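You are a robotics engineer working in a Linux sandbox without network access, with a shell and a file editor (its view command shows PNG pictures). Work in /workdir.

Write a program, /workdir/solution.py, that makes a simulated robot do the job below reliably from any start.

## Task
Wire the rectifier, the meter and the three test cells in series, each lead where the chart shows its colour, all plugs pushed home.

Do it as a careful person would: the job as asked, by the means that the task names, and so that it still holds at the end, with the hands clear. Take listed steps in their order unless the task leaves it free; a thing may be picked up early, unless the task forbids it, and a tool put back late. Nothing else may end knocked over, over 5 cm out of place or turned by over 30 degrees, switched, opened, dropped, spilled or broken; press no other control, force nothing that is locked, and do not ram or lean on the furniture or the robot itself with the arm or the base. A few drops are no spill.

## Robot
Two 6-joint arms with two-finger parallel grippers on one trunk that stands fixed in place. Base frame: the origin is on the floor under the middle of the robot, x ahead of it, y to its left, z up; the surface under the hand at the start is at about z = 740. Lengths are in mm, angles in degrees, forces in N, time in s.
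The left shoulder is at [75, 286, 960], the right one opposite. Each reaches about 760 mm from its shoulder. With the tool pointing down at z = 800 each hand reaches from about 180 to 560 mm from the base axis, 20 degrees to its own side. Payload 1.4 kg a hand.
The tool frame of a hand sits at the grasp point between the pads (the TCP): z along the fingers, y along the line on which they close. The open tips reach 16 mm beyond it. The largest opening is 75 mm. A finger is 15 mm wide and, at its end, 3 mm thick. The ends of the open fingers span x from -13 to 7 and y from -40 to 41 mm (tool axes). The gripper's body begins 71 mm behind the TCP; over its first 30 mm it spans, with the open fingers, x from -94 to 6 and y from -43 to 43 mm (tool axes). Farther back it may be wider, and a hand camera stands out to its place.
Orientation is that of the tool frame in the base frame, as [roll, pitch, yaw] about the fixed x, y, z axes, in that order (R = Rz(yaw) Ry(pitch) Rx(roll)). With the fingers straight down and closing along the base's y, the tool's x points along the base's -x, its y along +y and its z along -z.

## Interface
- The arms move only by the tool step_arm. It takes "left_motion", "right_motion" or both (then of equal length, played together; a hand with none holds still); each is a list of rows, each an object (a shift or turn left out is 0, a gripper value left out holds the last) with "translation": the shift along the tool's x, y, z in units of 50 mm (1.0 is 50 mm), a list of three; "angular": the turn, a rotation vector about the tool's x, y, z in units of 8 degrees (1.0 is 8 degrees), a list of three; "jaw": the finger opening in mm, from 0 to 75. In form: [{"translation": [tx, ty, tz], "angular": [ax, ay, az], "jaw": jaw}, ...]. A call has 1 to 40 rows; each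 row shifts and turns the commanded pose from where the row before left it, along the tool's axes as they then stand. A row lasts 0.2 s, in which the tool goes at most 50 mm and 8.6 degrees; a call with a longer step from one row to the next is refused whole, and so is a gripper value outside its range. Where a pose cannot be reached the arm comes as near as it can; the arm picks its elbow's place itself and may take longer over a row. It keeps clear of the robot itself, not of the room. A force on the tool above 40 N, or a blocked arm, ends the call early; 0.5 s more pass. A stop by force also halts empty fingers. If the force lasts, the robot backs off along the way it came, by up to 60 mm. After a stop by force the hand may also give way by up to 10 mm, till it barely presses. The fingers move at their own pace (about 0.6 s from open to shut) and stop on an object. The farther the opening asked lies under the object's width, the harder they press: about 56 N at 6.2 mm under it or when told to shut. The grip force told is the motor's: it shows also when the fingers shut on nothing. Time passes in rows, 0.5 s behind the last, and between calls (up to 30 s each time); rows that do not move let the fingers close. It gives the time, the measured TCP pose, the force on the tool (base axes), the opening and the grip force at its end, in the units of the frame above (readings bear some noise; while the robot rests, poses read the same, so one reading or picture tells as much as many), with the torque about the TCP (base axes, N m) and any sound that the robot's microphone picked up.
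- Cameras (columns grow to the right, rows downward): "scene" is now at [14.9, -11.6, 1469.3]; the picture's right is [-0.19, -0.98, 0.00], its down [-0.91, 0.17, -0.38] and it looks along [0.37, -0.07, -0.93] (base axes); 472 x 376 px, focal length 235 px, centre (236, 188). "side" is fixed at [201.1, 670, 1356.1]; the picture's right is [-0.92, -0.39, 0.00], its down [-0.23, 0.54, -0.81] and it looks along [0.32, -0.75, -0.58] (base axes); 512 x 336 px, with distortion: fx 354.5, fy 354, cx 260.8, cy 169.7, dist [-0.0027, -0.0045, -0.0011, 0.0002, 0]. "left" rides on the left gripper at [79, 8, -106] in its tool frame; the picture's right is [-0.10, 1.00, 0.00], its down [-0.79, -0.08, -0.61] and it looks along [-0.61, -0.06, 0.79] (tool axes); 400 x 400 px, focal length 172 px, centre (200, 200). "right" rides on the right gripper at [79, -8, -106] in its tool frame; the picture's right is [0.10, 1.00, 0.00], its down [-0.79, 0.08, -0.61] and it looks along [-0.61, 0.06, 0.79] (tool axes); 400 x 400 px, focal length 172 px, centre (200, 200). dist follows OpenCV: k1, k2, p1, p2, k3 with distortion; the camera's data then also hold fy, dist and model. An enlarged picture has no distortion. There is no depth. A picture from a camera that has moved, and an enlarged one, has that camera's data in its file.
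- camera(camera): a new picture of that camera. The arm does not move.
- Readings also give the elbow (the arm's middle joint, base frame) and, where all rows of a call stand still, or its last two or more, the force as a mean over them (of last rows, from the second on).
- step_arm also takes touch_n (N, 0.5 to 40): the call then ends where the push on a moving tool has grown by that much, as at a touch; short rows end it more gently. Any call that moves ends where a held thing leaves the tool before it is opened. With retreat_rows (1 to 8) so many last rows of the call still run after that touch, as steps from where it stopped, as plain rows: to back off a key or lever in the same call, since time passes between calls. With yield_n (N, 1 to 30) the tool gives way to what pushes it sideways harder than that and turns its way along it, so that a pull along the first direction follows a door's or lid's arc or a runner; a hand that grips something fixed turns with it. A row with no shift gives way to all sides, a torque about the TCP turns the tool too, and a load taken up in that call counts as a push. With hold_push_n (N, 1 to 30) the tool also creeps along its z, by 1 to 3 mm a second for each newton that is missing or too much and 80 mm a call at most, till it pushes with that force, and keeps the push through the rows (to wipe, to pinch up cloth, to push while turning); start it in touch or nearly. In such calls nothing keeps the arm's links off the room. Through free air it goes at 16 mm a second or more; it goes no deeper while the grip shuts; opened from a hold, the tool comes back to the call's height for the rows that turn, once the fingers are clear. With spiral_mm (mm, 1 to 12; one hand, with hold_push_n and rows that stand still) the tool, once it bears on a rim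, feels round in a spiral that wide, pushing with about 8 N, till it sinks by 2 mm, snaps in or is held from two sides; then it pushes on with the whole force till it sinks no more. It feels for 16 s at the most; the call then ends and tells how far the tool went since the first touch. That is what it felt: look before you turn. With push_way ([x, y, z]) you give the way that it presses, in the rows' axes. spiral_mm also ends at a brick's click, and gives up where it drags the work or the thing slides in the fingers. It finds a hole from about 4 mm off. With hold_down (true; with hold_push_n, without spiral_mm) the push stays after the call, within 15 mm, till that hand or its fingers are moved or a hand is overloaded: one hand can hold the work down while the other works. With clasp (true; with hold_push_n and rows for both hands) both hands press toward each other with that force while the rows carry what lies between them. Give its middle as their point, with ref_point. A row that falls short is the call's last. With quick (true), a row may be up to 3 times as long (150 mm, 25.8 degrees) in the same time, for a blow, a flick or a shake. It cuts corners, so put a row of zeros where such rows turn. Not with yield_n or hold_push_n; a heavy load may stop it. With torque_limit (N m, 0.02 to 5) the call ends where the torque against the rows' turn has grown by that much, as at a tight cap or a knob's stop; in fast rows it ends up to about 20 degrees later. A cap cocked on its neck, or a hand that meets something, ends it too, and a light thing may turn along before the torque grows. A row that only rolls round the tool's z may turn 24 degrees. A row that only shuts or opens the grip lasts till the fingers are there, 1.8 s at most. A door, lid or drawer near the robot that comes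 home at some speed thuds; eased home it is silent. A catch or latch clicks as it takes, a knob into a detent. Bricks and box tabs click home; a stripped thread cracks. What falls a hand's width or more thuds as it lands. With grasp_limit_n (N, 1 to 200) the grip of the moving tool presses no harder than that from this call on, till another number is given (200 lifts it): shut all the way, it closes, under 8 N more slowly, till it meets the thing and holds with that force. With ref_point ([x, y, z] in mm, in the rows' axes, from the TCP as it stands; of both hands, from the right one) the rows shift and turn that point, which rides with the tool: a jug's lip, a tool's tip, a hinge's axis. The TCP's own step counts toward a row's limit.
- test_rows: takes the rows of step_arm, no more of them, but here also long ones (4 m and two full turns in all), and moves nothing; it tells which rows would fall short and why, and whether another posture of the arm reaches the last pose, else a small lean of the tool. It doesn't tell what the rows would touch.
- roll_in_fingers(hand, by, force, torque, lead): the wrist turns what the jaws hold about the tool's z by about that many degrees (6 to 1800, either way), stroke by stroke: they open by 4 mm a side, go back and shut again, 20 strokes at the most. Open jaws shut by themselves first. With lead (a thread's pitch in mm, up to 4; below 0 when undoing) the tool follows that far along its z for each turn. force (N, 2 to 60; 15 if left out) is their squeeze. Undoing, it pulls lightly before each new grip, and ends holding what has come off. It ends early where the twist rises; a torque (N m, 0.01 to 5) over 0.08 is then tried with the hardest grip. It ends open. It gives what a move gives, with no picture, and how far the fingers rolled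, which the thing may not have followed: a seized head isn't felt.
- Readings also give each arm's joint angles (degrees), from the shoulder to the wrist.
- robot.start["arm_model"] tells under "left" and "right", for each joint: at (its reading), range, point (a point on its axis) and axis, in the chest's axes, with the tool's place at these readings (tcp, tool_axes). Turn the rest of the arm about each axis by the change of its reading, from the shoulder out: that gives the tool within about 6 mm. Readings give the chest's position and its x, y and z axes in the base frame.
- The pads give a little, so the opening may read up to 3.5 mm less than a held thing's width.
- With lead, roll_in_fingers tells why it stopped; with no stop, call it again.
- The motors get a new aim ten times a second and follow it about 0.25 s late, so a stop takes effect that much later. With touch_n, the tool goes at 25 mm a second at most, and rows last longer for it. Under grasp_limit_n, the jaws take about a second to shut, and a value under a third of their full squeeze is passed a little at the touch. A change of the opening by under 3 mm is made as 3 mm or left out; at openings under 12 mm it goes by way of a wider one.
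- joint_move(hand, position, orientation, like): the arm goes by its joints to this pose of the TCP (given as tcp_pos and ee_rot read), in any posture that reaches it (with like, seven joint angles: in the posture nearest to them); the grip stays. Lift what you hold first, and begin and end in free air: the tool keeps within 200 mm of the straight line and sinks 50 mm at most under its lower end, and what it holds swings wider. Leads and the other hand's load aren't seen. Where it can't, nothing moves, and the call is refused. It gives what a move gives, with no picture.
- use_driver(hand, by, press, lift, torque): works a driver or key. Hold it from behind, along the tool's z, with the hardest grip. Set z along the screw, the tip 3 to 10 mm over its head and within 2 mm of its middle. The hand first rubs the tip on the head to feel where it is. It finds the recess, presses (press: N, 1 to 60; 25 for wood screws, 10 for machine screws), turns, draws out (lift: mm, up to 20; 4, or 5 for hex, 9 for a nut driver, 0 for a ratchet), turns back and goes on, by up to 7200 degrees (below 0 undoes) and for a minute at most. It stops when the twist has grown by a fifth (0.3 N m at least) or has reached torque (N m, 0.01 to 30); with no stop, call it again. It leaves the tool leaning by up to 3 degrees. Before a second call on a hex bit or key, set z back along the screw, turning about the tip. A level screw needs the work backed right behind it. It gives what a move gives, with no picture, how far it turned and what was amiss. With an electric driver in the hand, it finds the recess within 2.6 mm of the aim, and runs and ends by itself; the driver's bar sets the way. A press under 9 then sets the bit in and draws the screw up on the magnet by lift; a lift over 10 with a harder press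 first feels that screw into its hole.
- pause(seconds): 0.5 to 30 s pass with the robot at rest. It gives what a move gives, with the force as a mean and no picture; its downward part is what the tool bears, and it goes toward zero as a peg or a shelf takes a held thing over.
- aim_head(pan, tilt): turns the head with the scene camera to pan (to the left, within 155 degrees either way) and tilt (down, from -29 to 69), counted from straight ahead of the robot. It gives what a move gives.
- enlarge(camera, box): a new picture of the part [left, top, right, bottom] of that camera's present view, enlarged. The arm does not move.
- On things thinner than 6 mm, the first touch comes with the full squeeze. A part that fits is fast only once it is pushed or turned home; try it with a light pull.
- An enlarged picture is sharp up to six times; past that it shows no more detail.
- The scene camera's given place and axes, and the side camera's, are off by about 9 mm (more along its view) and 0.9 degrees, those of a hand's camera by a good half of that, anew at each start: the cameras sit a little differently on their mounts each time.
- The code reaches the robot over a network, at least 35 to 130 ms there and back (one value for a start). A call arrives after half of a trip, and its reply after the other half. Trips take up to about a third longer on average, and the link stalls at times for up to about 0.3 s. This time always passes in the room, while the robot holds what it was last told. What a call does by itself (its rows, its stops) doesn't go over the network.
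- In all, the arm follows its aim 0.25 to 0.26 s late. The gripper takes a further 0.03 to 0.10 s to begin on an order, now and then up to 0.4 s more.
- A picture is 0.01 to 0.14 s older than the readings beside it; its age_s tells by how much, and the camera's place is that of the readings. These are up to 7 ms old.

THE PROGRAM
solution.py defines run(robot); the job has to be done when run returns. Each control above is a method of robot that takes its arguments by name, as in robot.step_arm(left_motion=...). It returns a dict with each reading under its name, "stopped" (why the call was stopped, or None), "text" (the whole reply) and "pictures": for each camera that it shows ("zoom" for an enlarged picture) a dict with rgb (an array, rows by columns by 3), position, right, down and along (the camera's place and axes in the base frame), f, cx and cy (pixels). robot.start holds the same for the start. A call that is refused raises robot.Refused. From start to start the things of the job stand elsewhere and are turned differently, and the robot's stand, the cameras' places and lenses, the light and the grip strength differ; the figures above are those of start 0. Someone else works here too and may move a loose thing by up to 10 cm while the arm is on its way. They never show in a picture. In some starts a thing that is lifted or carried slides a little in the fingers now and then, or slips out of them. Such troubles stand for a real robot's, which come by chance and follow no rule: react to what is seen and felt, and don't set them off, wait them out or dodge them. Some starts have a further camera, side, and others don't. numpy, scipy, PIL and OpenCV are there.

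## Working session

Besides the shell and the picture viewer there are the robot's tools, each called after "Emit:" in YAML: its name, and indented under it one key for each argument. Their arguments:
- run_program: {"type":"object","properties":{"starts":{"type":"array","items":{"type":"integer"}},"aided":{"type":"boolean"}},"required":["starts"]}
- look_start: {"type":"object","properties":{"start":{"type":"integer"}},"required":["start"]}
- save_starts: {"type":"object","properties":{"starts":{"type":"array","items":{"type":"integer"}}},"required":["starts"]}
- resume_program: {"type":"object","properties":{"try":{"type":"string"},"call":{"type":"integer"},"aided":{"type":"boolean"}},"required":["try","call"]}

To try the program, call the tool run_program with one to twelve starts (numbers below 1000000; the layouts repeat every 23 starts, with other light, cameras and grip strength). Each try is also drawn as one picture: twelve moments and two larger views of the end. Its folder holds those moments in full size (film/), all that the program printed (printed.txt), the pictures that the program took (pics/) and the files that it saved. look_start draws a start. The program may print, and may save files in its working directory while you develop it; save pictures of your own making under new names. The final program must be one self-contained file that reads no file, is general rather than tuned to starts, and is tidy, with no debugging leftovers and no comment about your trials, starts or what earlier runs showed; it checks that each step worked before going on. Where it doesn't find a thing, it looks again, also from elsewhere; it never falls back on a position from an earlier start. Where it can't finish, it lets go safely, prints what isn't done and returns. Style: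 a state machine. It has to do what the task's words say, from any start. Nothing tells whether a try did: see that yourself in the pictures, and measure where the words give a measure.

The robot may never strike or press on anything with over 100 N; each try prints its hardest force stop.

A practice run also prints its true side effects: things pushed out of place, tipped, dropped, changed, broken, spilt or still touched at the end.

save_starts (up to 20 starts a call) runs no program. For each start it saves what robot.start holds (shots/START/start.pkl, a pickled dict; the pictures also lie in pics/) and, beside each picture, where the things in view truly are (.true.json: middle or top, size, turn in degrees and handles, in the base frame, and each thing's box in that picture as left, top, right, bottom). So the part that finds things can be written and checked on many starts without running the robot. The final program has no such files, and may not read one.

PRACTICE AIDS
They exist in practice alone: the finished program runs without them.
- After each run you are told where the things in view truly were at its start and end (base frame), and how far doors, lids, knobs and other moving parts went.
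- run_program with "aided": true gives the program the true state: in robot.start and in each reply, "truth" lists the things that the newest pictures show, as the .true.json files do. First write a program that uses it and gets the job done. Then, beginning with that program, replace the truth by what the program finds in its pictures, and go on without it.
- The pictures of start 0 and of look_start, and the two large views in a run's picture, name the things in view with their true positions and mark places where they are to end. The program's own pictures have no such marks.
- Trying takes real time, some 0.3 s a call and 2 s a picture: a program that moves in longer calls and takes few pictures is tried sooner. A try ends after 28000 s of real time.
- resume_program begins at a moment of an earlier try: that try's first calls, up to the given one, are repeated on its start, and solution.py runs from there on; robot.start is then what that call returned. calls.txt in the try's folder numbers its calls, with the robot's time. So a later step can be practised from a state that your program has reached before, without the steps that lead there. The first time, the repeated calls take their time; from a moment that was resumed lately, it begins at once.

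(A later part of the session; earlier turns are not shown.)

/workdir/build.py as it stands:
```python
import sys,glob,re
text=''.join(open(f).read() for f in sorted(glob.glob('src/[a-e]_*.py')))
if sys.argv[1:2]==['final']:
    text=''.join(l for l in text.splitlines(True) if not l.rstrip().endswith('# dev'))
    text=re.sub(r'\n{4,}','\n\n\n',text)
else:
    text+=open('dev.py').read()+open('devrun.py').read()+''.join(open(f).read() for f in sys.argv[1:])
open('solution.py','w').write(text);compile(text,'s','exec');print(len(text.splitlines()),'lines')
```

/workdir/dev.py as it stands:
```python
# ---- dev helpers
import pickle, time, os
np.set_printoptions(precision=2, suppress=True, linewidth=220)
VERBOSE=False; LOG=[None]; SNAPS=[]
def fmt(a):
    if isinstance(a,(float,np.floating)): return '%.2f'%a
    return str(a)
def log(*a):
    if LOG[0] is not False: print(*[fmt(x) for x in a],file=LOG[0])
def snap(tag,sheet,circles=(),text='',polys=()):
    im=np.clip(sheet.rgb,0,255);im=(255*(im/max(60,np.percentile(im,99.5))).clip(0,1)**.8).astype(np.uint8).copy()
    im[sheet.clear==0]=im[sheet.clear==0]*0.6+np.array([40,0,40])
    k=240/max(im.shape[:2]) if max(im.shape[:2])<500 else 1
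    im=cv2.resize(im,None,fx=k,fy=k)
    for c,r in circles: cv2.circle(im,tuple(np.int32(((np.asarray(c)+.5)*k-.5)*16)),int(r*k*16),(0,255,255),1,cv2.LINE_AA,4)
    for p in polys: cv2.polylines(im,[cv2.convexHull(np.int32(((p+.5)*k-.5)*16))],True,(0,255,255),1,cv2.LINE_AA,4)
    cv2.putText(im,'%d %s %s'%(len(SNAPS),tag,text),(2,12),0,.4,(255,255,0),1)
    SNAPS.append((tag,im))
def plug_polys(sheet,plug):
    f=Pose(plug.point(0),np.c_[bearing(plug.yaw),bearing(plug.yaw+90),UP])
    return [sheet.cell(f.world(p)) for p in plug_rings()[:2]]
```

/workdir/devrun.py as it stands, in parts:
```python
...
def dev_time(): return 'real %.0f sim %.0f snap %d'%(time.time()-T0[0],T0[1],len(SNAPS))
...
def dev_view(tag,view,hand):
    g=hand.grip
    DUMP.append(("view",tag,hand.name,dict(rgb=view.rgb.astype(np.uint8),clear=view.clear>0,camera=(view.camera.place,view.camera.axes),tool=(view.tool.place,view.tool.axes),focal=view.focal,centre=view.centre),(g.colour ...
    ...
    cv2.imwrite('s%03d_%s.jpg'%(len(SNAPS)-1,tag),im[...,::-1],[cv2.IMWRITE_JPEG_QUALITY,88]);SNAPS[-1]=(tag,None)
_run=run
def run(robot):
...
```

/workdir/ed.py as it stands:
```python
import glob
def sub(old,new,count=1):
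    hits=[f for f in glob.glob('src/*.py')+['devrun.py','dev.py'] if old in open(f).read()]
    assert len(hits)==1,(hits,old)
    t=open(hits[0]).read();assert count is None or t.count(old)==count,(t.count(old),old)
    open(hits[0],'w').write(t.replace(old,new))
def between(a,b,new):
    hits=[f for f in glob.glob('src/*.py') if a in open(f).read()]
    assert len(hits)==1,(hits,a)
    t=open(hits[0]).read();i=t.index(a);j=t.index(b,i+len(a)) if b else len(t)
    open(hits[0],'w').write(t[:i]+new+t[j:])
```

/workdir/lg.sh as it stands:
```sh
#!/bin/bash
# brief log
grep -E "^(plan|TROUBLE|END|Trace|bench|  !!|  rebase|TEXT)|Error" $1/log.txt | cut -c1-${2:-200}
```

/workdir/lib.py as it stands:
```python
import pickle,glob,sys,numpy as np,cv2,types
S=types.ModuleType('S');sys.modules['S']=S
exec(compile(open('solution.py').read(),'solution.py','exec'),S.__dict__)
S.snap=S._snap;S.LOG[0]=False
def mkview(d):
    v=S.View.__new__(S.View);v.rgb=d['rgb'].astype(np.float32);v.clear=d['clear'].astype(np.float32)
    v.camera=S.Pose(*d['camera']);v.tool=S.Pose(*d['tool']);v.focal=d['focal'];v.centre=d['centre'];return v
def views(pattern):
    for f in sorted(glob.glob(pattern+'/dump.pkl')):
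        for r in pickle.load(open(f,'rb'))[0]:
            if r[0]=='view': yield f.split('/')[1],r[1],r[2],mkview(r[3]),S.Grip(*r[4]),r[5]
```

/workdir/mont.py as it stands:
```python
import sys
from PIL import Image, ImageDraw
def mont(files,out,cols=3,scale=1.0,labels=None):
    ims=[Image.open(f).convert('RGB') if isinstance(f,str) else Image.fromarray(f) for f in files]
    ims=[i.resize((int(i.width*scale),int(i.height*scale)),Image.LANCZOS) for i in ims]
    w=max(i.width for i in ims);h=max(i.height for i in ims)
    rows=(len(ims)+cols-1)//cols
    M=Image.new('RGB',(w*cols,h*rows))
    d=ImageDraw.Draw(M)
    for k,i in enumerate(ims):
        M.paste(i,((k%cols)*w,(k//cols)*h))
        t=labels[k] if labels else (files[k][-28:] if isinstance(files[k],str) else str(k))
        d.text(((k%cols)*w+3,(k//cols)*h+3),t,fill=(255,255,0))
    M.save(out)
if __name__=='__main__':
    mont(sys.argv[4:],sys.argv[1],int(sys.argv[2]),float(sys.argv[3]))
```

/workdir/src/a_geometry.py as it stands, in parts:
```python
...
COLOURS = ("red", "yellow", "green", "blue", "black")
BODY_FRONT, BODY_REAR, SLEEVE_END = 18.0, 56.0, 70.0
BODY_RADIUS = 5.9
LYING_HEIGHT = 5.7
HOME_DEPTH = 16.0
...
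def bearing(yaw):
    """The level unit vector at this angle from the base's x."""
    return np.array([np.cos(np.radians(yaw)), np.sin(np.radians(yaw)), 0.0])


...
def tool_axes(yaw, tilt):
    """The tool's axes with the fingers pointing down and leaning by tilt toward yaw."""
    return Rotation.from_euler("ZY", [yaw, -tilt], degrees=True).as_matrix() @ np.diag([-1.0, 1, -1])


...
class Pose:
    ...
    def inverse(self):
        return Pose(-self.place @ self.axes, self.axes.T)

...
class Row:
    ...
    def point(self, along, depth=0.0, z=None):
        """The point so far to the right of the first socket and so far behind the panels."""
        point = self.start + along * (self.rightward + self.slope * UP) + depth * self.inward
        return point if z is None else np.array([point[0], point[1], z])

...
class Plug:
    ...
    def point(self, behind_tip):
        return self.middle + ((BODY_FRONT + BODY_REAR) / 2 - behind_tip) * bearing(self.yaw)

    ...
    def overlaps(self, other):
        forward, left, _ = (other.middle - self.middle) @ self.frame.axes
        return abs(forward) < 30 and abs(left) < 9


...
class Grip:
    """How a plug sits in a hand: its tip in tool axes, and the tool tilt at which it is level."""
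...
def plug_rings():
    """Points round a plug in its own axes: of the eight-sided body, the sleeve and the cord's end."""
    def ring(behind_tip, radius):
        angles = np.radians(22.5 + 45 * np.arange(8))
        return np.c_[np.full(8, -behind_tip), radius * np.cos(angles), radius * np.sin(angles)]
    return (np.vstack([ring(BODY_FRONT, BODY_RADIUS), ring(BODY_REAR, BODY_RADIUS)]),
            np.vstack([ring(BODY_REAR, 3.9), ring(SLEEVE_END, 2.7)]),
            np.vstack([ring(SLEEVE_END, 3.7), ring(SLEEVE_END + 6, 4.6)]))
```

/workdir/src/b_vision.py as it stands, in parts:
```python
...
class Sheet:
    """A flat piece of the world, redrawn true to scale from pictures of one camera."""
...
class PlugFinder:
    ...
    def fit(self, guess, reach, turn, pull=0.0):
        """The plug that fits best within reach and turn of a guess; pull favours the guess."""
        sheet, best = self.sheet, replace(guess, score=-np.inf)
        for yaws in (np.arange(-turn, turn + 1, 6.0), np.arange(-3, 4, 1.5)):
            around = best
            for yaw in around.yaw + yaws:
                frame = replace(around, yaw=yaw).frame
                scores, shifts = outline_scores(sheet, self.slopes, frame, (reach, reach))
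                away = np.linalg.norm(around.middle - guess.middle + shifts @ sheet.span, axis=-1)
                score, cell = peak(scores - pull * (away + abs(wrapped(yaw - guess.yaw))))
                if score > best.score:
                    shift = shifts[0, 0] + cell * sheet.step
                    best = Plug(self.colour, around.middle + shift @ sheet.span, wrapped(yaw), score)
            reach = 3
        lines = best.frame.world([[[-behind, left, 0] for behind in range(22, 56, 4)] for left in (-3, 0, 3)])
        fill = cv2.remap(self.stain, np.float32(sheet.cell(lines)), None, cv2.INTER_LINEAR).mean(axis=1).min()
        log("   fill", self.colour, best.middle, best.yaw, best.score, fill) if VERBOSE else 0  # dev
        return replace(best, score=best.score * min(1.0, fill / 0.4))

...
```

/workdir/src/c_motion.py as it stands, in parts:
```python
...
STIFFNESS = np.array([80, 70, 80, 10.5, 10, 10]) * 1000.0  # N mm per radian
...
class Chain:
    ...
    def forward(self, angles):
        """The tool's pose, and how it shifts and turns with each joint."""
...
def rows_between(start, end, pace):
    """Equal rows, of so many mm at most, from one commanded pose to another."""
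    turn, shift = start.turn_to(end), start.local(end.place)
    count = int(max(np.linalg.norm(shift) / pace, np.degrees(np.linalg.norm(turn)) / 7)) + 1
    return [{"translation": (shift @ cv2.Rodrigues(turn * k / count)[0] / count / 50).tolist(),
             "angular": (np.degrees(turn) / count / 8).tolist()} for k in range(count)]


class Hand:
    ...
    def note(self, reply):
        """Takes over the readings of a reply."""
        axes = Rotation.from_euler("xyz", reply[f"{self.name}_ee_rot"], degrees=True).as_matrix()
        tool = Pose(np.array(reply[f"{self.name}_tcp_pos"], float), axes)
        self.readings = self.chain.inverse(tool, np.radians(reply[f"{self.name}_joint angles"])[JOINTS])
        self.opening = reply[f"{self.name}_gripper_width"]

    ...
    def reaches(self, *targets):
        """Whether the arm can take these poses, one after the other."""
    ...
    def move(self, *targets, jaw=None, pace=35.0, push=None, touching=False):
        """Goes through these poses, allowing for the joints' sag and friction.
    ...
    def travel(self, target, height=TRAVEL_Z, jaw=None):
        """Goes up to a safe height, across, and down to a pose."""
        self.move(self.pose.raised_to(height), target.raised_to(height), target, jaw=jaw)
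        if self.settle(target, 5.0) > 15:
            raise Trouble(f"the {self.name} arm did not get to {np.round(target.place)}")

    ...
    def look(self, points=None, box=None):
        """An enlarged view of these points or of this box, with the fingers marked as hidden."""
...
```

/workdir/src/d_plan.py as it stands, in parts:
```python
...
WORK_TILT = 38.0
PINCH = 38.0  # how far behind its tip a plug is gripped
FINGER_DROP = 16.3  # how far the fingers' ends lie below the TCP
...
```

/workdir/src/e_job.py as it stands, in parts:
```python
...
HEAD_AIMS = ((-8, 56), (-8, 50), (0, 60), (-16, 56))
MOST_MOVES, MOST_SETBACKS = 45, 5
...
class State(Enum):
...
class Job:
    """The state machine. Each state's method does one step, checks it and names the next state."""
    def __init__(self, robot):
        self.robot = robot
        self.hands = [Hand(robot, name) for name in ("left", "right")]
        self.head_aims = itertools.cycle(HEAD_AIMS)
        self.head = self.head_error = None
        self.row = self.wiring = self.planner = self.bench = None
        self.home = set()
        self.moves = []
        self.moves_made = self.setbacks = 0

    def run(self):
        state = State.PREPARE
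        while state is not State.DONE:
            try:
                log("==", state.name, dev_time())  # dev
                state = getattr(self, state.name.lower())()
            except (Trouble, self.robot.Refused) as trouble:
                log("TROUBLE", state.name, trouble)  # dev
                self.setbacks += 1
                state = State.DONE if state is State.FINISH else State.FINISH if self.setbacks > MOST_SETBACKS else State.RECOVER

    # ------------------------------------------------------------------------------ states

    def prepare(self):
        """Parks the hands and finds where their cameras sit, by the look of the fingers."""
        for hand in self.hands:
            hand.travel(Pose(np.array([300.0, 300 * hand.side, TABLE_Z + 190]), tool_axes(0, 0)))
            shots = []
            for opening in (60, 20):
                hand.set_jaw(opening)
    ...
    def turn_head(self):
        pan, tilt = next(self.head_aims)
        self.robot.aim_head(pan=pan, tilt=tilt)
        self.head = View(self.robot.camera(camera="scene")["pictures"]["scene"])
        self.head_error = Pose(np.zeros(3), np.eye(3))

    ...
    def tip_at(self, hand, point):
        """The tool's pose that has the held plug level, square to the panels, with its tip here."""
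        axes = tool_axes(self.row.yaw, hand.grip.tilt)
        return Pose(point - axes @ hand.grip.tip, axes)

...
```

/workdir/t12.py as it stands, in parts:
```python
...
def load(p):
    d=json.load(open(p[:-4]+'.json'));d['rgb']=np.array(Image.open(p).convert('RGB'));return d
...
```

View /workdir/v/a.png

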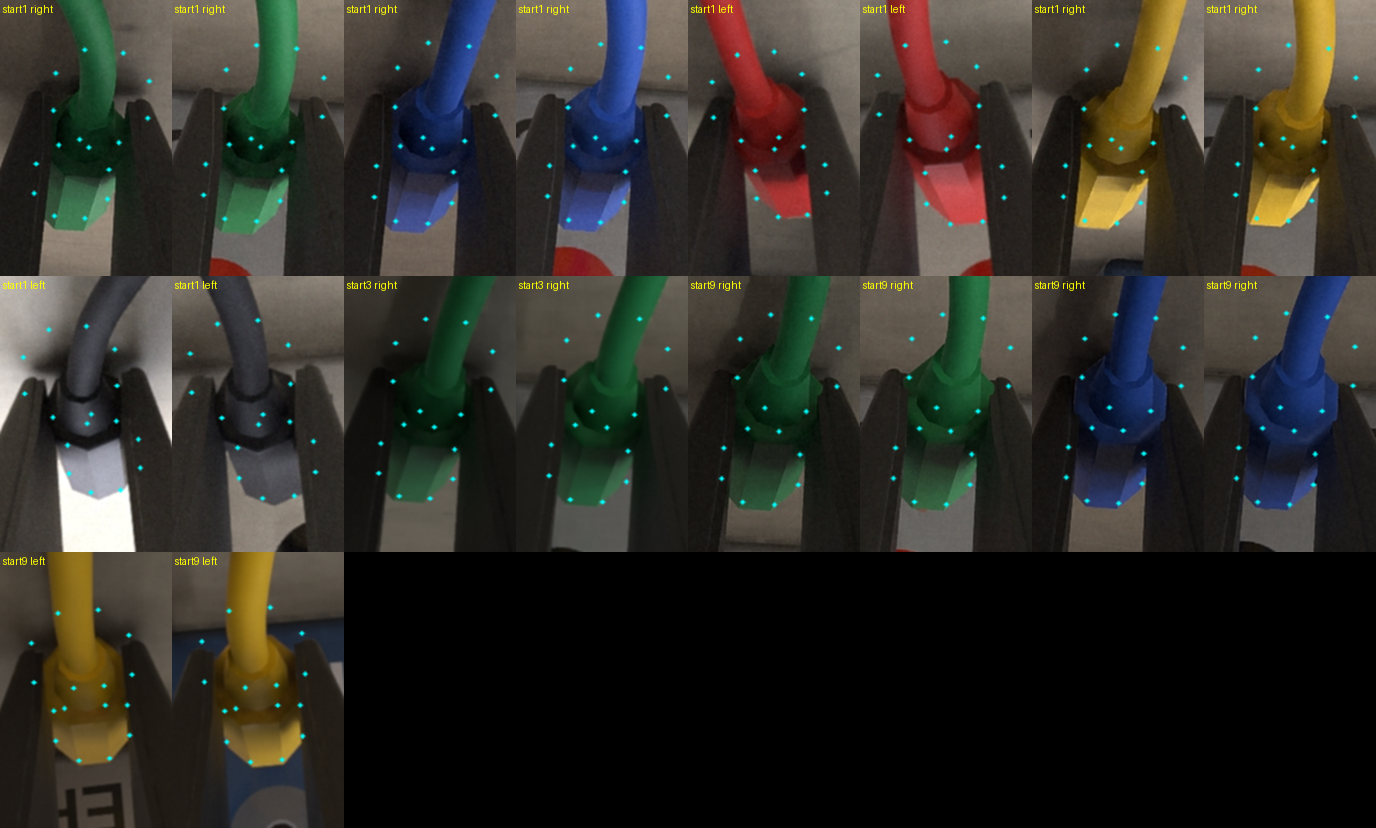

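```bash
cd /workdir && python3 - <<'E'
import glob,json,numpy as np,cv2
from mont import mont
fs=sorted(glob.glob('runs/018_start9/pics/*zoom.json'),key=lambda f:int(f.split('/')[-1].split('_')[0]))
sel=[]
for f in fs:
    j=json.load(open(f))
    if 850<j['position'][2]<880 and j['f']>350 and not sel or sel and 850<j['position'][2]<880 and j['f']>350: sel.append((f,j))
print(len(sel),[(f[-13:],round(j['f'])) for f,j in sel[:14]],list(sel[0][1]))
ims=[cv2.imread(f.replace('.json','.png'))[100:300,120:280,::-1].copy() for f,j in sel[:12]]
mont(ims,'v/a.png',6,1.5)
E
```

```text
12 [('024_zoom.json', 442), ('057_zoom.json', 415), ('099_zoom.json', 398), ('132_zoom.json', 390), ('385_zoom.json', 406), ('617_zoom.json', 394), ('668_zoom.json', 398), ('718_zoom.json', 406), ('772_zoom.json', 398), ('978_zoom.json', 385), ('105_zoom.json', 385), ('365_zoom.json', 379)] ['position', 'right', 'down', 'along', 'f', 'cx', 'cy', 'age_s']
```

View /workdir/v/a.png

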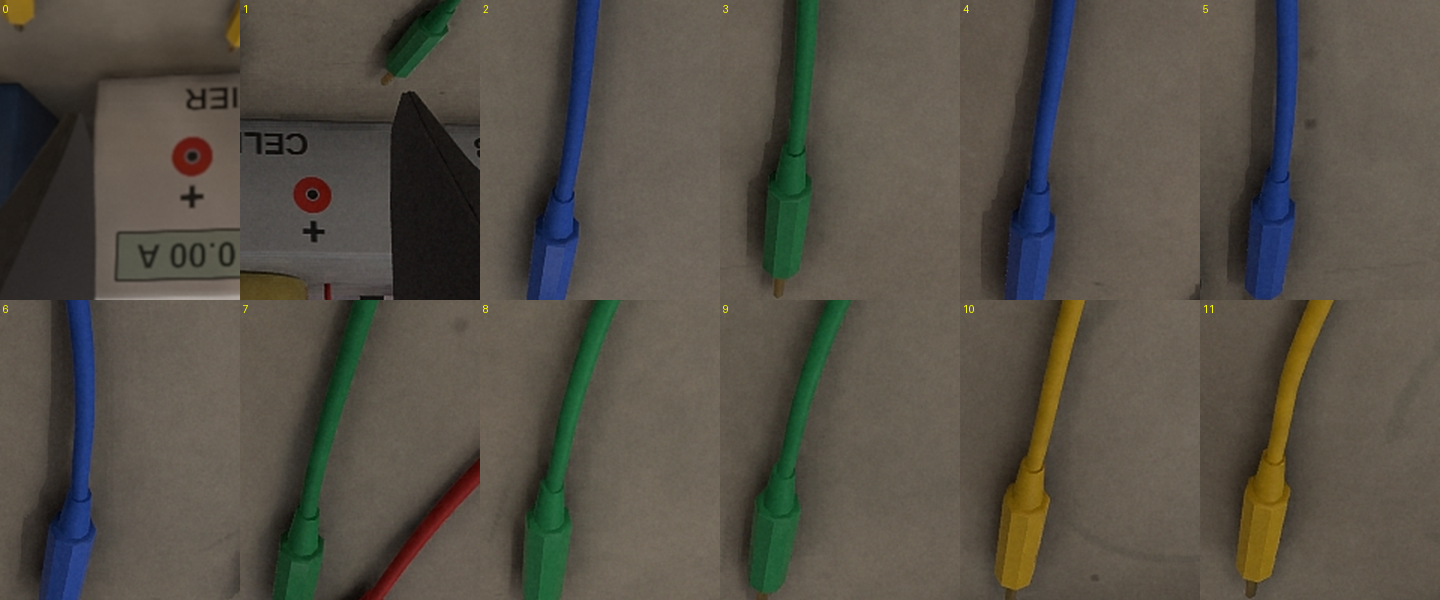

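```bash
cd /workdir && cat > p2.py <<'E'
from ed import *
between('    def run(self):','    # ------------------------------------------------------------------------------ states','''    def run(self):
        while self.state is not State.DONE:
            dev_state(self)  # dev
            try:
                self.state = getattr(self, self.state.name.lower())()
            except (Trouble, self.robot.Refused) as trouble:
                log("TROUBLE", self.state.name, trouble)  # dev
                self.setbacks += 1
                if self.state is State.FINISH:
                    return
                self.state = State.FINISH if self.setbacks > MOST_SETBACKS else State.RECOVER

''')
sub('''        self.robot = robot
        self.hands = [Hand''','''        self.robot = robot
        self.state = State.PREPARE
        self.hands = [Hand''')
sub('self.head_aims = itertools.cycle(HEAD_AIMS)','self.head_turns = 0')
sub('''        pan, tilt = next(self.head_aims)
''','''        pan, tilt = HEAD_AIMS[self.head_turns % len(HEAD_AIMS)]
        self.head_turns += 1
''')
t=open('devrun.py').read()
t=t[:t.index('_run=run')]+'''import io,base64,zlib,copy
RESUME=None; HOOK=None
class Counting:
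    def __init__(s,robot,n=0): s._r=robot;s.n=n;s.start=robot.start;s.Refused=robot.Refused
    def __getattr__(s,name):
        f=getattr(s._r,name)
        def call(**k):
            s.n+=1;s.last=f(**k);return s.last
        return call
class P(pickle.Pickler):
    def persistent_id(s,o):
        if isinstance(o,Counting): return ('robot',)
        if isinstance(o,State): return ('state',o.name)
        if isinstance(o,type) and globals().get(o.__name__) is o and o.__module__==Job.__module__: return ('class',o.__name__)
        if isinstance(o,np.ndarray) and o.size>20000: return ('big',o.shape)
class U(pickle.Unpickler):
    def persistent_load(s,p):
        return s.robot if p[0]=='robot' else State[p[1]] if p[0]=='state' else globals()[p[1]] if p[0]=='class' else np.zeros(p[1],np.float32)
def dev_state(job):
    log('==',job.state.name,'call',job.robot.n,dev_time())
    if job.state.name in('SURVEY','PICK','INSERT','CARRY','RECOVER'):
        b=io.BytesIO();P(b).dump(job);open('state_%04d_%s.pkl'%(job.robot.n,job.state.name),'wb').write(zlib.compress(b.getvalue()))
    if HOOK: HOOK(job)
def run(robot):
    LOG[0]=open('log.txt','w',buffering=1);T0[0]=time.time()
    try:
        if RESUME:
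            u=U(io.BytesIO(zlib.decompress(base64.b64decode(RESUME[1]))));u.robot=Counting(robot,RESUME[0]);job=u.load();job.setbacks=0
            for h in job.hands: h.__dict__={**HAND_DEFAULTS,**h.__dict__}
        else: job=Job(Counting(robot))
        job.run()
    except Exception:
        import traceback;log(traceback.format_exc());raise
    finally: pickle.dump((DUMP,robot.start.get('arm_model'),robot.start.get('truth')),open('dump.pkl','wb'))
    log('END',dev_time())
HAND_DEFAULTS={}
'''
open('devrun.py','w').write(t)
t=open('build.py').read()
t=t.replace("''.join(open(f).read() for f in sys.argv[1:])","''.join(extra(f) for f in sys.argv[1:])").replace("import sys,glob,re\n","""import sys,glob,re,base64
def extra(f):
    if f.endswith('.py'): return open(f).read()
    return '\\nRESUME=(%d,%r)\\n'%(int(f.split('state_')[1][:4]),base64.b64encode(open(f,'rb').read()))
""")
open('build.py','w').write(t)
E
python3 p2.py
cat > x_meas.py <<'E'

def HOOK(job):
    if job.state is State.PICK and job.moves_made==1 and not getattr(job,'measured',0):
        job.measured=1
        m=job.moves[0];h=m.hand;p=m.plug
        for yaw,tilt,dist in((0,-38,150),(90,10,150)):
            ax=tool_axes(p.yaw+yaw*-h.side,tilt)
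            cam=ax@h.mount.place;look=ax@h.mount.axes[:,2]
            pose=Pose(p.point(36)-look*(dist+15)-cam,ax)
            if h.reaches(pose):
                h.travel(pose,jaw=75)
                v=h.look(p.point(36)+np.array([[-42,-42,0],[42,42,0],[42,-42,0],[-42,42,0]]))
                h.grip=Grip(p.colour,np.zeros(3),0);dev_view('meas',v,h);h.grip=None
                sh=Sheet([v],p.point(36),bearing(p.yaw),bearing(p.yaw-90),(100,40),0.1)
                cv2.imwrite('meas_%d.png'%yaw,sh.rgb[...,::-1])
    if job.state is State.INSERT: job.state=State.DONE;raise SystemExit
E
python3 build.py x_meas.py; sed -i 's/if job.state is State.INSERT: job.state=State.DONE;raise SystemExit/if job.state is State.INSERT: raise KeyError("stop")/' x_meas.py; python3 build.py x_meas.py
```

```text
1472 lines
1472 lines
```

Emit:
run_program:
  starts: [3]
  aided: true

```text
start 3: the program crashed; ended at 155 s after 125 calls; force stops 0; side effects: tc green lead b is still touched; picture: runs/019_start3/film.png
truly, at the start (base frame, mm): red lead middle [379.0, 87.0, 744.0]; red plug middle [467.0, 110.0, 746.0], turned -102.0 degrees; red plug middle [449.0, 31.0, 746.0], turned -102.0 degrees; yellow lead middle [392.0, 104.0, 743.0]; yellow plug middle [471.0, 146.0, 746.0], turned -89.0 degrees; yellow plug middle [473.0, 66.0, 746.0], turned -88.0 degrees; green lead middle [317.0, -331.0, 743.0]; green plug middle [385.0, -273.0, 746.0], turned -76.0 degrees; green plug middle [404.0, -351.0, 746.0], turned -76.0 degrees; blue lead middle [375.0, -173.0, 743.0]; blue plug middle [460.0, -142.0, 746.0], turned -97.0 degrees; blue plug middle [450.0, -222.0, 746.0], turned -97.0 degrees; black lead middle [243.0, -67.0, 634.0]; black plug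 middle [376.0, -386.0, 746.0], turned -104.0 degrees; black plug middle [324.0, 283.0, 746.0], turned -61.0 degrees
truly, at the end (base frame, mm): red lead middle [379.0, 87.0, 744.0]; red plug middle [467.0, 110.0, 746.0], turned -102.0 degrees; red plug middle [449.0, 31.0, 746.0], turned -102.0 degrees; yellow lead middle [392.0, 104.0, 743.0]; yellow plug middle [471.0, 146.0, 746.0], turned -89.0 degrees; yellow plug middle [473.0, 66.0, 746.0], turned -88.0 degrees; green lead middle [374.0, -214.0, 762.0]; green plug middle [458.0, -174.0, 746.0], turned -87.0 degrees; green plug middle [449.0, -248.0, 796.0], turned -91.0 degrees; blue lead middle [383.0, -462.0, 743.0]; blue plug middle [467.0, -429.0, 746.0], turned -94.0 degrees; blue plug middle [459.0, -506.0, 746.0], turned -91.0 degrees; black lead middle [242.0, -66.0, 634.0]; black plug middle [374.0, -388.0, 746.0], turned -105.0 degrees; black plug middle [324.0, 283.0, 746.0], turned -61.0 degrees
[ WARN:0@128.056] global loadsave.cpp:1063 imwrite_ Unsupported depth image for selected encoder is fallbacked to CV_8U.
Traceback (most recent call last):
  File "solution.py", line 1451, in run
    job.run()
    ~~~~~~~^^
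  File "solution.py", line 1031, in run
    dev_state(self)  # dev
    ~~~~~~~~~^^^^^^
  File "solution.py", line 1443, in dev_state
    if HOOK: HOOK(job)
             ~~~~^^^^^
  File "solution.py", line 1472, in HOOK
    if job.state is State.INSERT: raise KeyError("stop")
                                  ^^^^^^^^^^^^^^^^^^^^^^
KeyError: 'stop'
```

```bash
cd /workdir && ls runs/019_start3 | grep -v jpg | tr '\n' ' '; tail -3 runs/019_start3/calls.txt; python3 - <<'E'
import cv2,numpy as np,glob
ims=[]
for f in sorted(glob.glob('runs/019_start3/meas_*.png')):
    im=cv2.imread(f);im=np.clip(im*1.6,0,255).astype(np.uint8)
    for x in range(0,1001,100): cv2.line(im,(x,0),(x,25),(0,255,255),1);cv2.line(im,(x,375),(x,400),(0,255,255),1)
    for x in range(0,1001,20): cv2.line(im,(x,0),(x,10),(0,255,255),1)
    ims.append(im)
cv2.imwrite('v/a.png',np.vstack(ims))
E
```

```text
calls.txt dump.pkl film film.png log.txt meas_90.png pics printed.txt solution.py state_0077_SURVEY.pkl state_0082_PICK.pkl state_0099_CARRY.pkl state_0106_SURVEY.pkl state_0112_PICK.pkl state_0122_CARRY.pkl state_0125_INSERT.pkl 123 147.7 s step_arm
124 150.2 s pause
125 155.0 s step_arm
```

View /workdir/v/a.png

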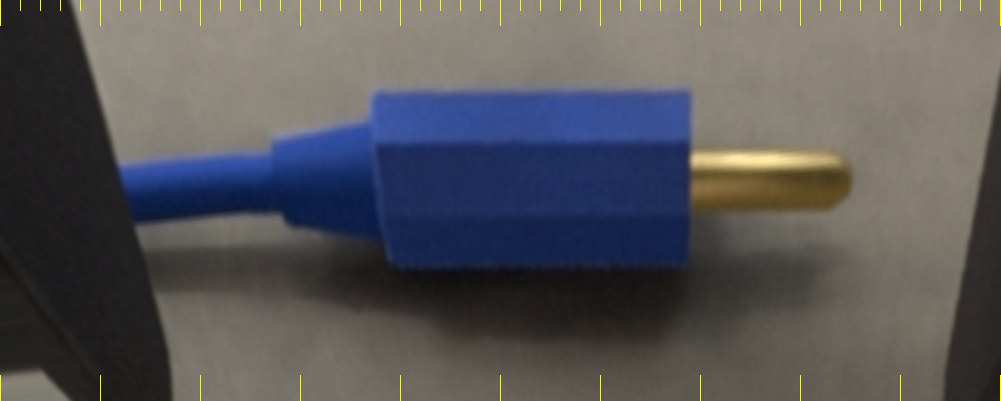

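```bash
cd /workdir && cat > p3.py <<'E'
from ed import *
sub('BODY_FRONT, BODY_REAR, SLEEVE_END = 18.0, 56.0, 70.0','BODY_FRONT, BODY_REAR, SLEEVE_END = 16.0, 46.0, 56.0')
sub('LYING_HEIGHT = 5.7','LYING_HEIGHT = 5.5')
sub('np.vstack([ring(BODY_REAR, 3.9), ring(SLEEVE_END, 2.7)])','np.vstack([ring(BODY_REAR, 4.1), ring(SLEEVE_END, 3.0)])')
sub('for behind in range(22, 56, 4)]','for behind in range(19, 46, 4)]')
sub('return abs(forward) < 30 and abs(left) < 9','return abs(forward) < 26 and abs(left) < 9')
sub('PINCH = 38.0','PINCH = 33.0')
E
python3 p3.py
cat > x_push.py <<'E'

def xp(job,hand,hole,force,pace,zero,depth,**kw):
    target=job.tip_at(hand,hole+depth*job.row.inward)
    goal=hand.chain.inverse(target,hand.angles);push=force*job.row.inward
    order=goal-hand.offsets+hand.sag+np.r_[push,np.cross(target.axes@hand.grip.tip,push)]@hand.chain.forward(goal)[1]/STIFFNESS
    aim=hand.chain.pose(order)
    rows=rows_between(hand.aim,aim,pace)+[{'translation':[0,0,0]}]*zero
    t0=T0[1]
    r=job.robot.step_arm(**{hand.name+'_motion':rows},**kw);hand.note(r);T0[1]=r['time']
    hand.aim=hand.chain.pose(hand.readings) if r['stopped'] else aim
    log('XP',force,'pace',pace,'zero',zero,'rows',len(rows),'dt',r['time']-t0,'tip',hand.tip-hole,'lag',aim.place-hand.chain.pose(hand.readings).place,np.degrees(order-hand.readings),'F',r[hand.name+'_ft_force'],'w',hand.opening,(r['stopped'] or '')[:60],[l for l in r['text'].split('\n') if 'heard' in l])
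    return r
def push_home(self,hand,socket,hole):
    inward=self.row.inward
    depth=lambda:(hand.tip-hole)@inward
    for aim in(-2,1,4,7,10):
        hand.move(self.tip_at(hand,hole+aim*inward),pace=5.,touching=True)
        if depth()<aim-2:break
    d0=depth();log('touched',d0)
    for f in(2,4,6,8): xp(self,hand,hole,f,5,1,depth()+2)
    d=depth()
    for pace,zero,fs in((10,0,[20]),(10,0,[26]),(5,0,[12,14,16,18,20,22]),(3,0,[20]),(30,0,[24]),(10,3,[10,12,14])):
        for f in fs:
            if xp(self,hand,hole,f,pace,zero,d+6)['stopped']:break
        xp(self,hand,hole,6,10,0,d+4)
    raise KeyError('stop')
Job.push_home=push_home
E
python3 build.py runs/019_start3/state_0125_INSERT.pkl x_push.py
```

```text
1485 lines
```

Emit:
resume_program:
  try: "019_start3"
  call: 125
  aided: true

```text
start 3: the program ran to its end; ended at 205 s after 36 calls; force stops 7, the hardest at 42 N; side effects: tc green lead b is still touched; picture: runs/020_start3/film.png
truly, at the start (base frame, mm): red lead middle [379.0, 87.0, 744.0]; red plug middle [467.0, 110.0, 746.0], turned -102.0 degrees; red plug middle [449.0, 31.0, 746.0], turned -102.0 degrees; yellow lead middle [392.0, 104.0, 743.0]; yellow plug middle [471.0, 146.0, 746.0], turned -89.0 degrees; yellow plug middle [473.0, 66.0, 746.0], turned -88.0 degrees; green lead middle [317.0, -331.0, 743.0]; green plug middle [385.0, -273.0, 746.0], turned -76.0 degrees; green plug middle [404.0, -351.0, 746.0], turned -76.0 degrees; blue lead middle [375.0, -173.0, 743.0]; blue plug middle [460.0, -142.0, 746.0], turned -97.0 degrees; blue plug middle [450.0, -222.0, 746.0], turned -97.0 degrees; black lead middle [243.0, -67.0, 634.0]; black plug middle [376.0, -386.0, 746.0], turned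 -104.0 degrees; black plug middle [324.0, 283.0, 746.0], turned -61.0 degrees
truly, at the end (base frame, mm): red lead middle [379.0, 87.0, 744.0]; red plug middle [467.0, 110.0, 746.0], turned -102.0 degrees; red plug middle [449.0, 31.0, 746.0], turned -102.0 degrees; yellow lead middle [392.0, 104.0, 743.0]; yellow plug middle [471.0, 146.0, 746.0], turned -89.0 degrees; yellow plug middle [473.0, 66.0, 746.0], turned -88.0 degrees; green lead middle [428.0, -229.0, 758.0]; green plug middle [473.0, -155.0, 746.0], turned -63.0 degrees; green plug middle [527.0, -250.0, 781.0], turned -91.0 degrees; blue lead middle [383.0, -462.0, 743.0]; blue plug middle [467.0, -429.0, 746.0], turned -94.0 degrees; blue plug middle [459.0, -506.0, 746.0], turned -91.0 degrees; black lead middle [242.0, -66.0, 634.0]; black plug middle [374.0, -388.0, 746.0], turned -105.0 degrees; black plug middle [324.0, 283.0, 746.0], turned -61.0 degrees
Not plugged in: rectifier -, rectifier +, meter IN, meter OUT, cell A +, cell A -, cell B +, cell B -, cell C +, cell C -
```

```bash
cd /workdir && grep -v "^  move" runs/020_start3/log.txt | cut -c1-330 | head -40
```

```text
== INSERT call 125 real 0 sim 0 snap 0
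 fit_grip [0. 0. 0.] tilt 38.54 38.54 score 1.00 | true-est [-7.6  5.5 -1.4] dyaw -0 tilt 90 estpitch 0
 hole [-0.03 -1.87  0.1 ] tip [-17.67   0.43 -11.54] | true-est [-7.6  5.5 -1.4] dyaw -0 tilt 90 estpitch 0
 hole [0.01 0.39 0.48] tip [-7.75  0.29 -0.06] | true-est [-7.5  4.4 -1. ] dyaw -0 tilt 90 estpitch 0
touched -1.87
XP 2 pace 5 zero 1 rows 5 dt 1.60 tip [-0.54 -0.75  1.57] lag [17.66  3.56  9.54] [ 0.1   0.16 -0.89 -3.25 -0.05 -0.06] F [1.7, 0.5, 0.0] w 9.90  []
XP 4 pace 5 zero 1 rows 5 dt 1.50 tip [ 1.05 -1.2   2.09] lag [30.97  4.77 19.73] [ 0.1  -0.08 -1.39 -5.82  0.2  -0.  ] F [-4.2, -0.9, 0.8] w 9.90  []
XP 6 pace 5 zero 1 rows 5 dt 1.60 tip [ 2.36 -1.61  2.19] lag [44.34  5.76 31.16] [ 0.04 -0.29 -2.16 -8.06  0.34 -0.06] F [-7.3, -1.3, -0.6] w 9.90  []
XP 8 pace 5 zero 1 rows 5 dt 1.60 tip [ 7.25 -1.92  2.67] lag [53.39  6.42 43.4 ] [ 0.02 -0.95 -2.44 -9.84  0.47 -0.07] F [-6.8, 0.4, -2.7] w 9.90  []
XP 20 pace 10 zero 0 rows 12 dt 3.40 tip [10.97 -1.69  1.66] lag [120.42   7.   129.64] [ -0.52  -2.2   -6.36 -25.28   1.74   0.24] F [-1.6, 1.1, -1.4] w 9.90 stopped in row 12 (right hand): the arm was blocked; the com ['heard: snap']
XP 6 pace 10 zero 0 rows 6 dt 1.80 tip [13.03 -1.73  2.79] lag [41.74  5.55 31.  ] [-0.03 -0.55 -1.78 -7.87  0.08  0.06] F [-11.3, -2.0, 1.8] w 9.90  []
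XP 26 pace 10 zero 0 rows 18 dt 4.30 tip [10.54 -0.94  3.36] lag [142.43   5.26 177.89] [ -0.83  -2.6   -8.99 -31.46   2.38   0.53] F [-2.2, 0.0, -1.1] w 9.90 stopped in row 18 (right hand): the force on the tool passed []
XP 6 pace 10 zero 0 rows 6 dt 1.80 tip [13.3  -2.4   4.49] lag [41.54  6.15 29.9 ] [-0.01 -0.18 -2.52 -6.81 -0.06  0.12] F [-18.8, -2.2, 5.1] w 9.90  []
XP 12 pace 5 zero 0 rows 11 dt 2.80 tip [15.   -3.    5.29] lag [77.62  7.88 67.7 ] [ -0.24  -0.86  -4.4  -14.08   0.38   0.2 ] F [-16.3, -0.7, 4.9] w 9.90  []
XP 14 pace 5 zero 0 rows 4 dt 1.30 tip [15.5  -3.16  5.58] lag [87.86  8.16 81.46] [ -0.35  -1.2   -4.8  -16.66   0.42   0.25] F [-20.8, -1.2, 2.4] w 9.90  []
XP 16 pace 5 zero 0 rows 4 dt 1.40 tip [16.02 -3.17  5.96] lag [97.45  8.23 95.88] [ -0.43  -1.48  -5.45 -18.85   0.61   0.26] F [-26.4, -2.2, 1.8] w 9.90  []
XP 18 pace 5 zero 0 rows 4 dt 1.90 tip [10.6  -0.99  3.29] lag [112.14   6.57 112.62] [ -0.68  -1.57  -6.18 -22.5    1.18   0.46] F [-1.8, -0.4, -1.9] w 9.90 stopped in row 4 (right hand): the arm was blocked; the comm []
XP 6 pace 10 zero 0 rows 6 dt 1.80 tip [13.17 -2.63  4.72] lag [41.64  6.45 29.5 ] [ 0.03 -0.16 -2.32 -7.21 -0.01  0.3 ] F [-11.2, 0.7, -2.3] w 9.90  []
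TROUBLE INSERT the rows must be a list of 1 to 40 entries
== RECOVER call 149 real 66 sim 191 snap 2
  !! right [] stopped in row 6 (right hand): the force on the tool passed its limit at 41 N (the readings are from after the stop); the commanded pose is now the measured one
TROUBLE RECOVER the right arm stopped: stopped in row 6 (right hand): the force on the tool passed its limit at 41 N (the readings are from after the stop); the commanded pose is now the measured one
== RECOVER call 151 real 72 sim 195 snap 2
  !! right [] stopped in row 4 (right hand): the force on the tool passed its limit at 41 N (the readings are from after the stop); the commanded pose is now the measured one
TROUBLE RECOVER the right arm stopped: stopped in row 4 (right hand): the force on the tool passed its limit at 41 N (the readings are from after the stop); the commanded pose is now the measured one
== RECOVER call 153 real 75 sim 197 snap 2
  !! right [] stopped in row 4 (right hand): the force on the tool passed its limit at 42 N (the readings are from after the stop); the commanded pose is now the measured one
TROUBLE RECOVER the right arm stopped: stopped in row 4 (right hand): the force on the tool passed its limit at 42 N (the readings are from after the stop); the commanded pose is now the measured one
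== RECOVER call 155 real 79 sim 199 snap 2
  !! right [] stopped in row 4 (right hand): the force on the tool passed its limit at 40 N (the readings are from after the stop); the commanded pose is now the measured one
TROUBLE RECOVER the right arm stopped: stopped in row 4 (right hand): the force on the tool passed its limit at 40 N (the readings are from after the stop); the commanded pose is now the measured one
== RECOVER call 157 real 83 sim 201 snap 2
  !! right [] stopped in row 4 (right hand): the force on the tool passed its limit at 41 N (the readings are from after the stop); the commanded pose is now the measured one
TROUBLE RECOVER the right arm stopped: stopped in row 4 (right hand): the force on the tool passed its limit at 41 N (the readings are from after the stop); the commanded pose is now the measured one
== FINISH call 159 real 86 sim 203 snap 2
  !! right [] stopped in row 4 (right hand): the force on the tool passed its limit at 42 N (the readings are from after the stop); the commanded pose is now the measured one
TROUBLE FINISH the right arm stopped: stopped in row 4 (right hand): the force on the tool passed its limit at 42 N (the readings are from after the stop); the commanded pose is now the measured one
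END real 90 sim 205 snap 2
```

```bash
cd /workdir; grep -E "^bench" runs/018_start1/log.txt | tail -3 | cut -c1-420; grep -E "^  test" runs/018_start1/log.txt | cut -c1-220 | tail -5;  grep -cE "^  test" runs/018_start1/log.txt; ls runs/018_start1/*bench* | tail -3; python3 mont.py v/a.png 1 1 $(ls runs/018_start1/*bench* | tail -2) $(ls runs/018_start9/*bench* | tail -1)
```

```text
bench seated {8: 16.9, 1: 20.7, 4: 19.7, 6: 16.8} ('red', [62, 4], -2, 0.65) ('yellow', [250, -61], 14, 0.73) ('green', [496, 1], -3, 0.62) ('blue', [642, 2], -2, 0.7) ('black', [-28, -205], 27, 0.81) ('black', [647, -271], -60, 0.8)
bench seated {1: 20.7, 3: 17.7, 4: 19.7, 6: 16.8, 8: 16.9} ('red', [62, 4], -2, 0.65) ('green', [496, 1], -3, 0.62) ('blue', [642, 2], -2, 0.7) ('black', [-28, -205], 27, 0.81) ('black', [647, -271], -58, 0.79)
bench seated {0: 21.4, 1: 20.7, 3: 17.7, 4: 19.7, 6: 16.8, 8: 16.9} ('red', [62, 4], -2, 0.65) ('green', [496, 1], -3, 0.62) ('blue', [642, 2], -2, 0.7) ('black', [8, -297], -93, np.float32(0.57))
  test right [ 204.65 -414.4   744.22] right hand would fall short: row 2, 3, 4 (row 2: the arm would meet the robot's body; short by 7.0 mm and 0.0 degrees; no clear posture reaches the last pose from here; it does with
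  test right [ 204.02 -418.33  744.25] right hand would fall short: row 3, 4 (row 3: the arm would meet the robot's body; short by 22.0 mm and 0.0 degrees; no clear posture reaches the last pose from here; it does with t
  test right [ 204.02 -418.33  744.25] right hand would fall short: row 3 (row 3: the arm would meet the robot's body; short by 38.0 mm and 0.0 degrees; another posture of the arm reaches the last pose)
  test right [ 204.02 -418.33  744.25] right hand would fall short: row 3, 4 (row 3: the arm would meet the robot's body; short by 22.0 mm and 0.0 degrees; no clear posture reaches the last pose from here; it does with t
  test right [ 204.02 -418.33  744.25] right hand would fall short: row 2, 3, 4 (row 2: the arm would meet the robot's body; short by 32.0 mm and 0.0 degrees; no clear posture reaches the last pose from here; it does wit
27
runs/018_start1/s179_bench.jpg
runs/018_start1/s193_bench.jpg
runs/018_start1/s214_bench.jpg
```

View /workdir/v/a.png

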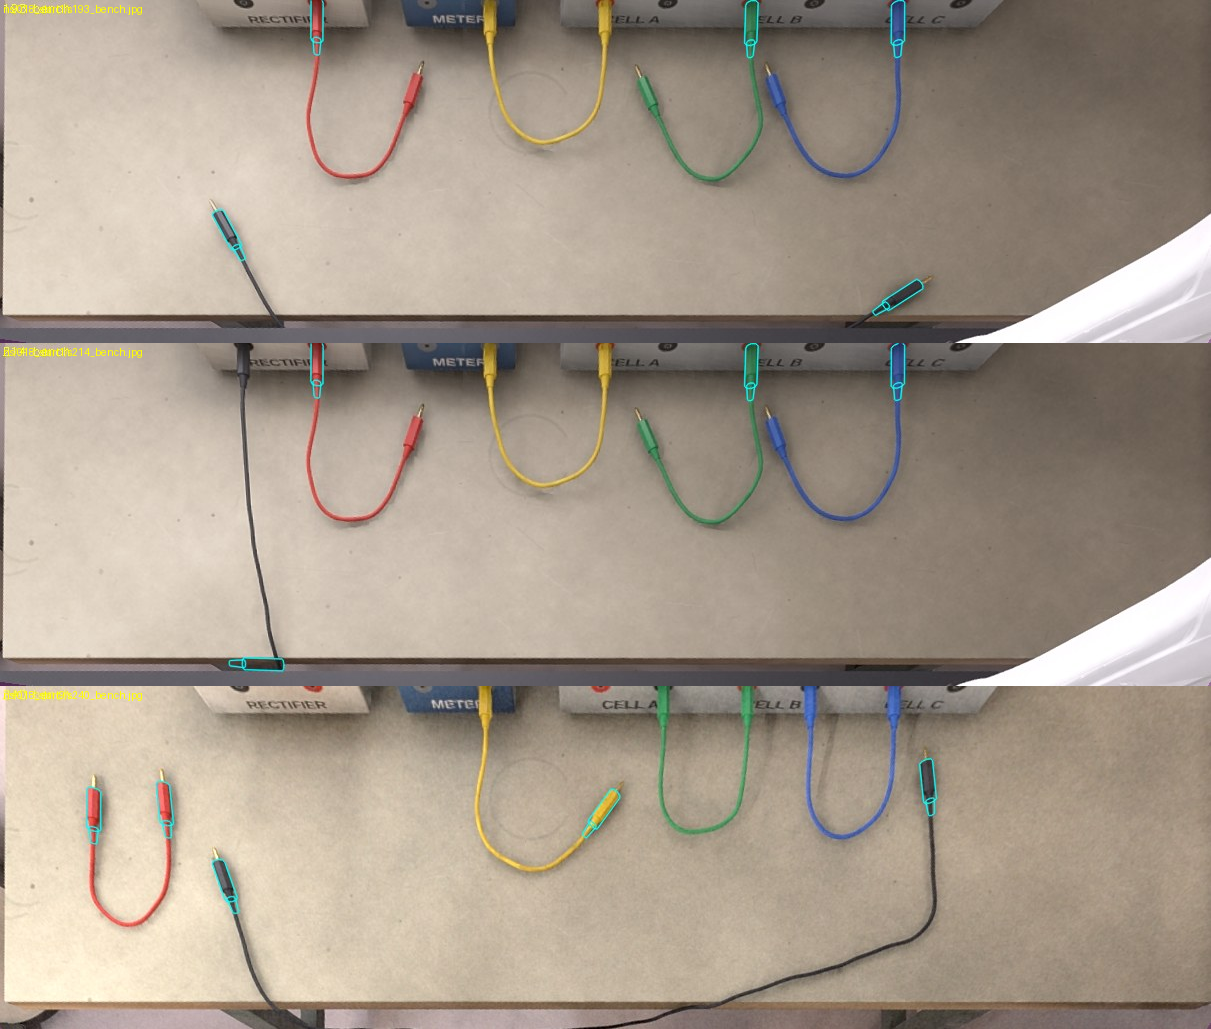

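```bash
cd /workdir && for s in 0 1 3 9; do echo $s; grep -E "^bench" runs/018_start$s/log.txt | grep -o "('black.*" | cut -c1-100 | uniq; done; python3 mont.py v/a.png 1 1 $(ls runs/018_start1/*bench* | head -3)
```

```text
0
('black', [682, -185], -27, 0.79) ('black', [30, -197], 32, np.float32(0.68))
('black', [682, -185], -27, 0.79) ('black', [30, -197], 32, np.float32(0.67))
('black', [682, -185], -27, 0.79) ('black', [31, -197], 32, np.float32(0.68))
('black', [682, -185], -27, 0.8) ('black', [31, -197], 32, np.float32(0.67))
('black', [682, -184], -27, 0.79) ('black', [31, -197], 32, np.float32(0.68))
('black', [682, -185], -27, 0.79) ('black', [30, -197], 32, np.float32(0.68))
1
('black', [658, -244], -42, 0.82) ('black', [-29, -206], 28, 0.82)
('black', [658, -244], -42, 0.82) ('black', [-29, -205], 28, 0.82)
('black', [658, -244], -42, 0.83) ('black', [-29, -206], 28, 0.82)
('black', [-28, -205], 27, 0.81) ('black', [647, -270], -60, 0.79)
('black', [-28, -206], 27, 0.81) ('black', [647, -271], -58, 0.79)
('black', [-28, -206], 27, 0.81) ('black', [647, -270], -60, 0.79)
('black', [-28, -205], 27, 0.81) ('black', [647, -270], -60, 0.79)
('black', [-28, -206], 27, 0.81) ('black', [647, -270], -60, 0.8)
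('black', [-28, -205], 27, 0.81) ('black', [647, -271], -58, 0.79)
('black', [-28, -205], 27, 0.81) ('black', [647, -271], -60, 0.8)
('black', [-28, -205], 27, 0.81) ('black', [647, -271], -58, 0.79)
('black', [8, -297], -93, np.float32(0.57))
3
('black', [-44, -224], 30, 0.81) ('black', [619, -173], -15, 0.77)
('black', [-44, -224], 30, 0.81) ('black', [619, -173], -16, 0.79)
('black', [-44, -224], 28, 0.81) ('black', [619, -173], -16, 0.8)
9
('black', [-31, -170], 16, 0.8) ('black', [673, -71], 4, 0.78)
('black', [-31, -170], 18, 0.8) ('black', [673, -71], 3, 0.78)
('black', [-31, -170], 18, 0.8) ('black', [673, -71], 4, 0.79)
('black', [-31, -170], 18, 0.81) ('black', [673, -71], 4, 0.78)
('black', [-31, -170], 16, 0.81) ('black', [673, -71], 4, 0.78)
('black', [-31, -170], 18, 0.81) ('black', [673, -71], 4, 0.78)
('black', [-31, -170], 18, 0.8) ('black', [673, -71], 3, 0.78)
('black', [-31, -170], 18, 0.8) ('black', [673, -70], 3, 0.78)
('black', [-31, -170], 16, 0.81) ('black', [673, -71], 4, 0.78)
('black', [-31, -170], 16, 0.8) ('black', [673, -71], 4, 0.78)
('black', [-31, -170], 16, 0.81) ('black', [672, -71], 3, 0.78)
('black', [-31, -170], 18, 0.81) ('black', [673, -71], 4, 0.79)
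```

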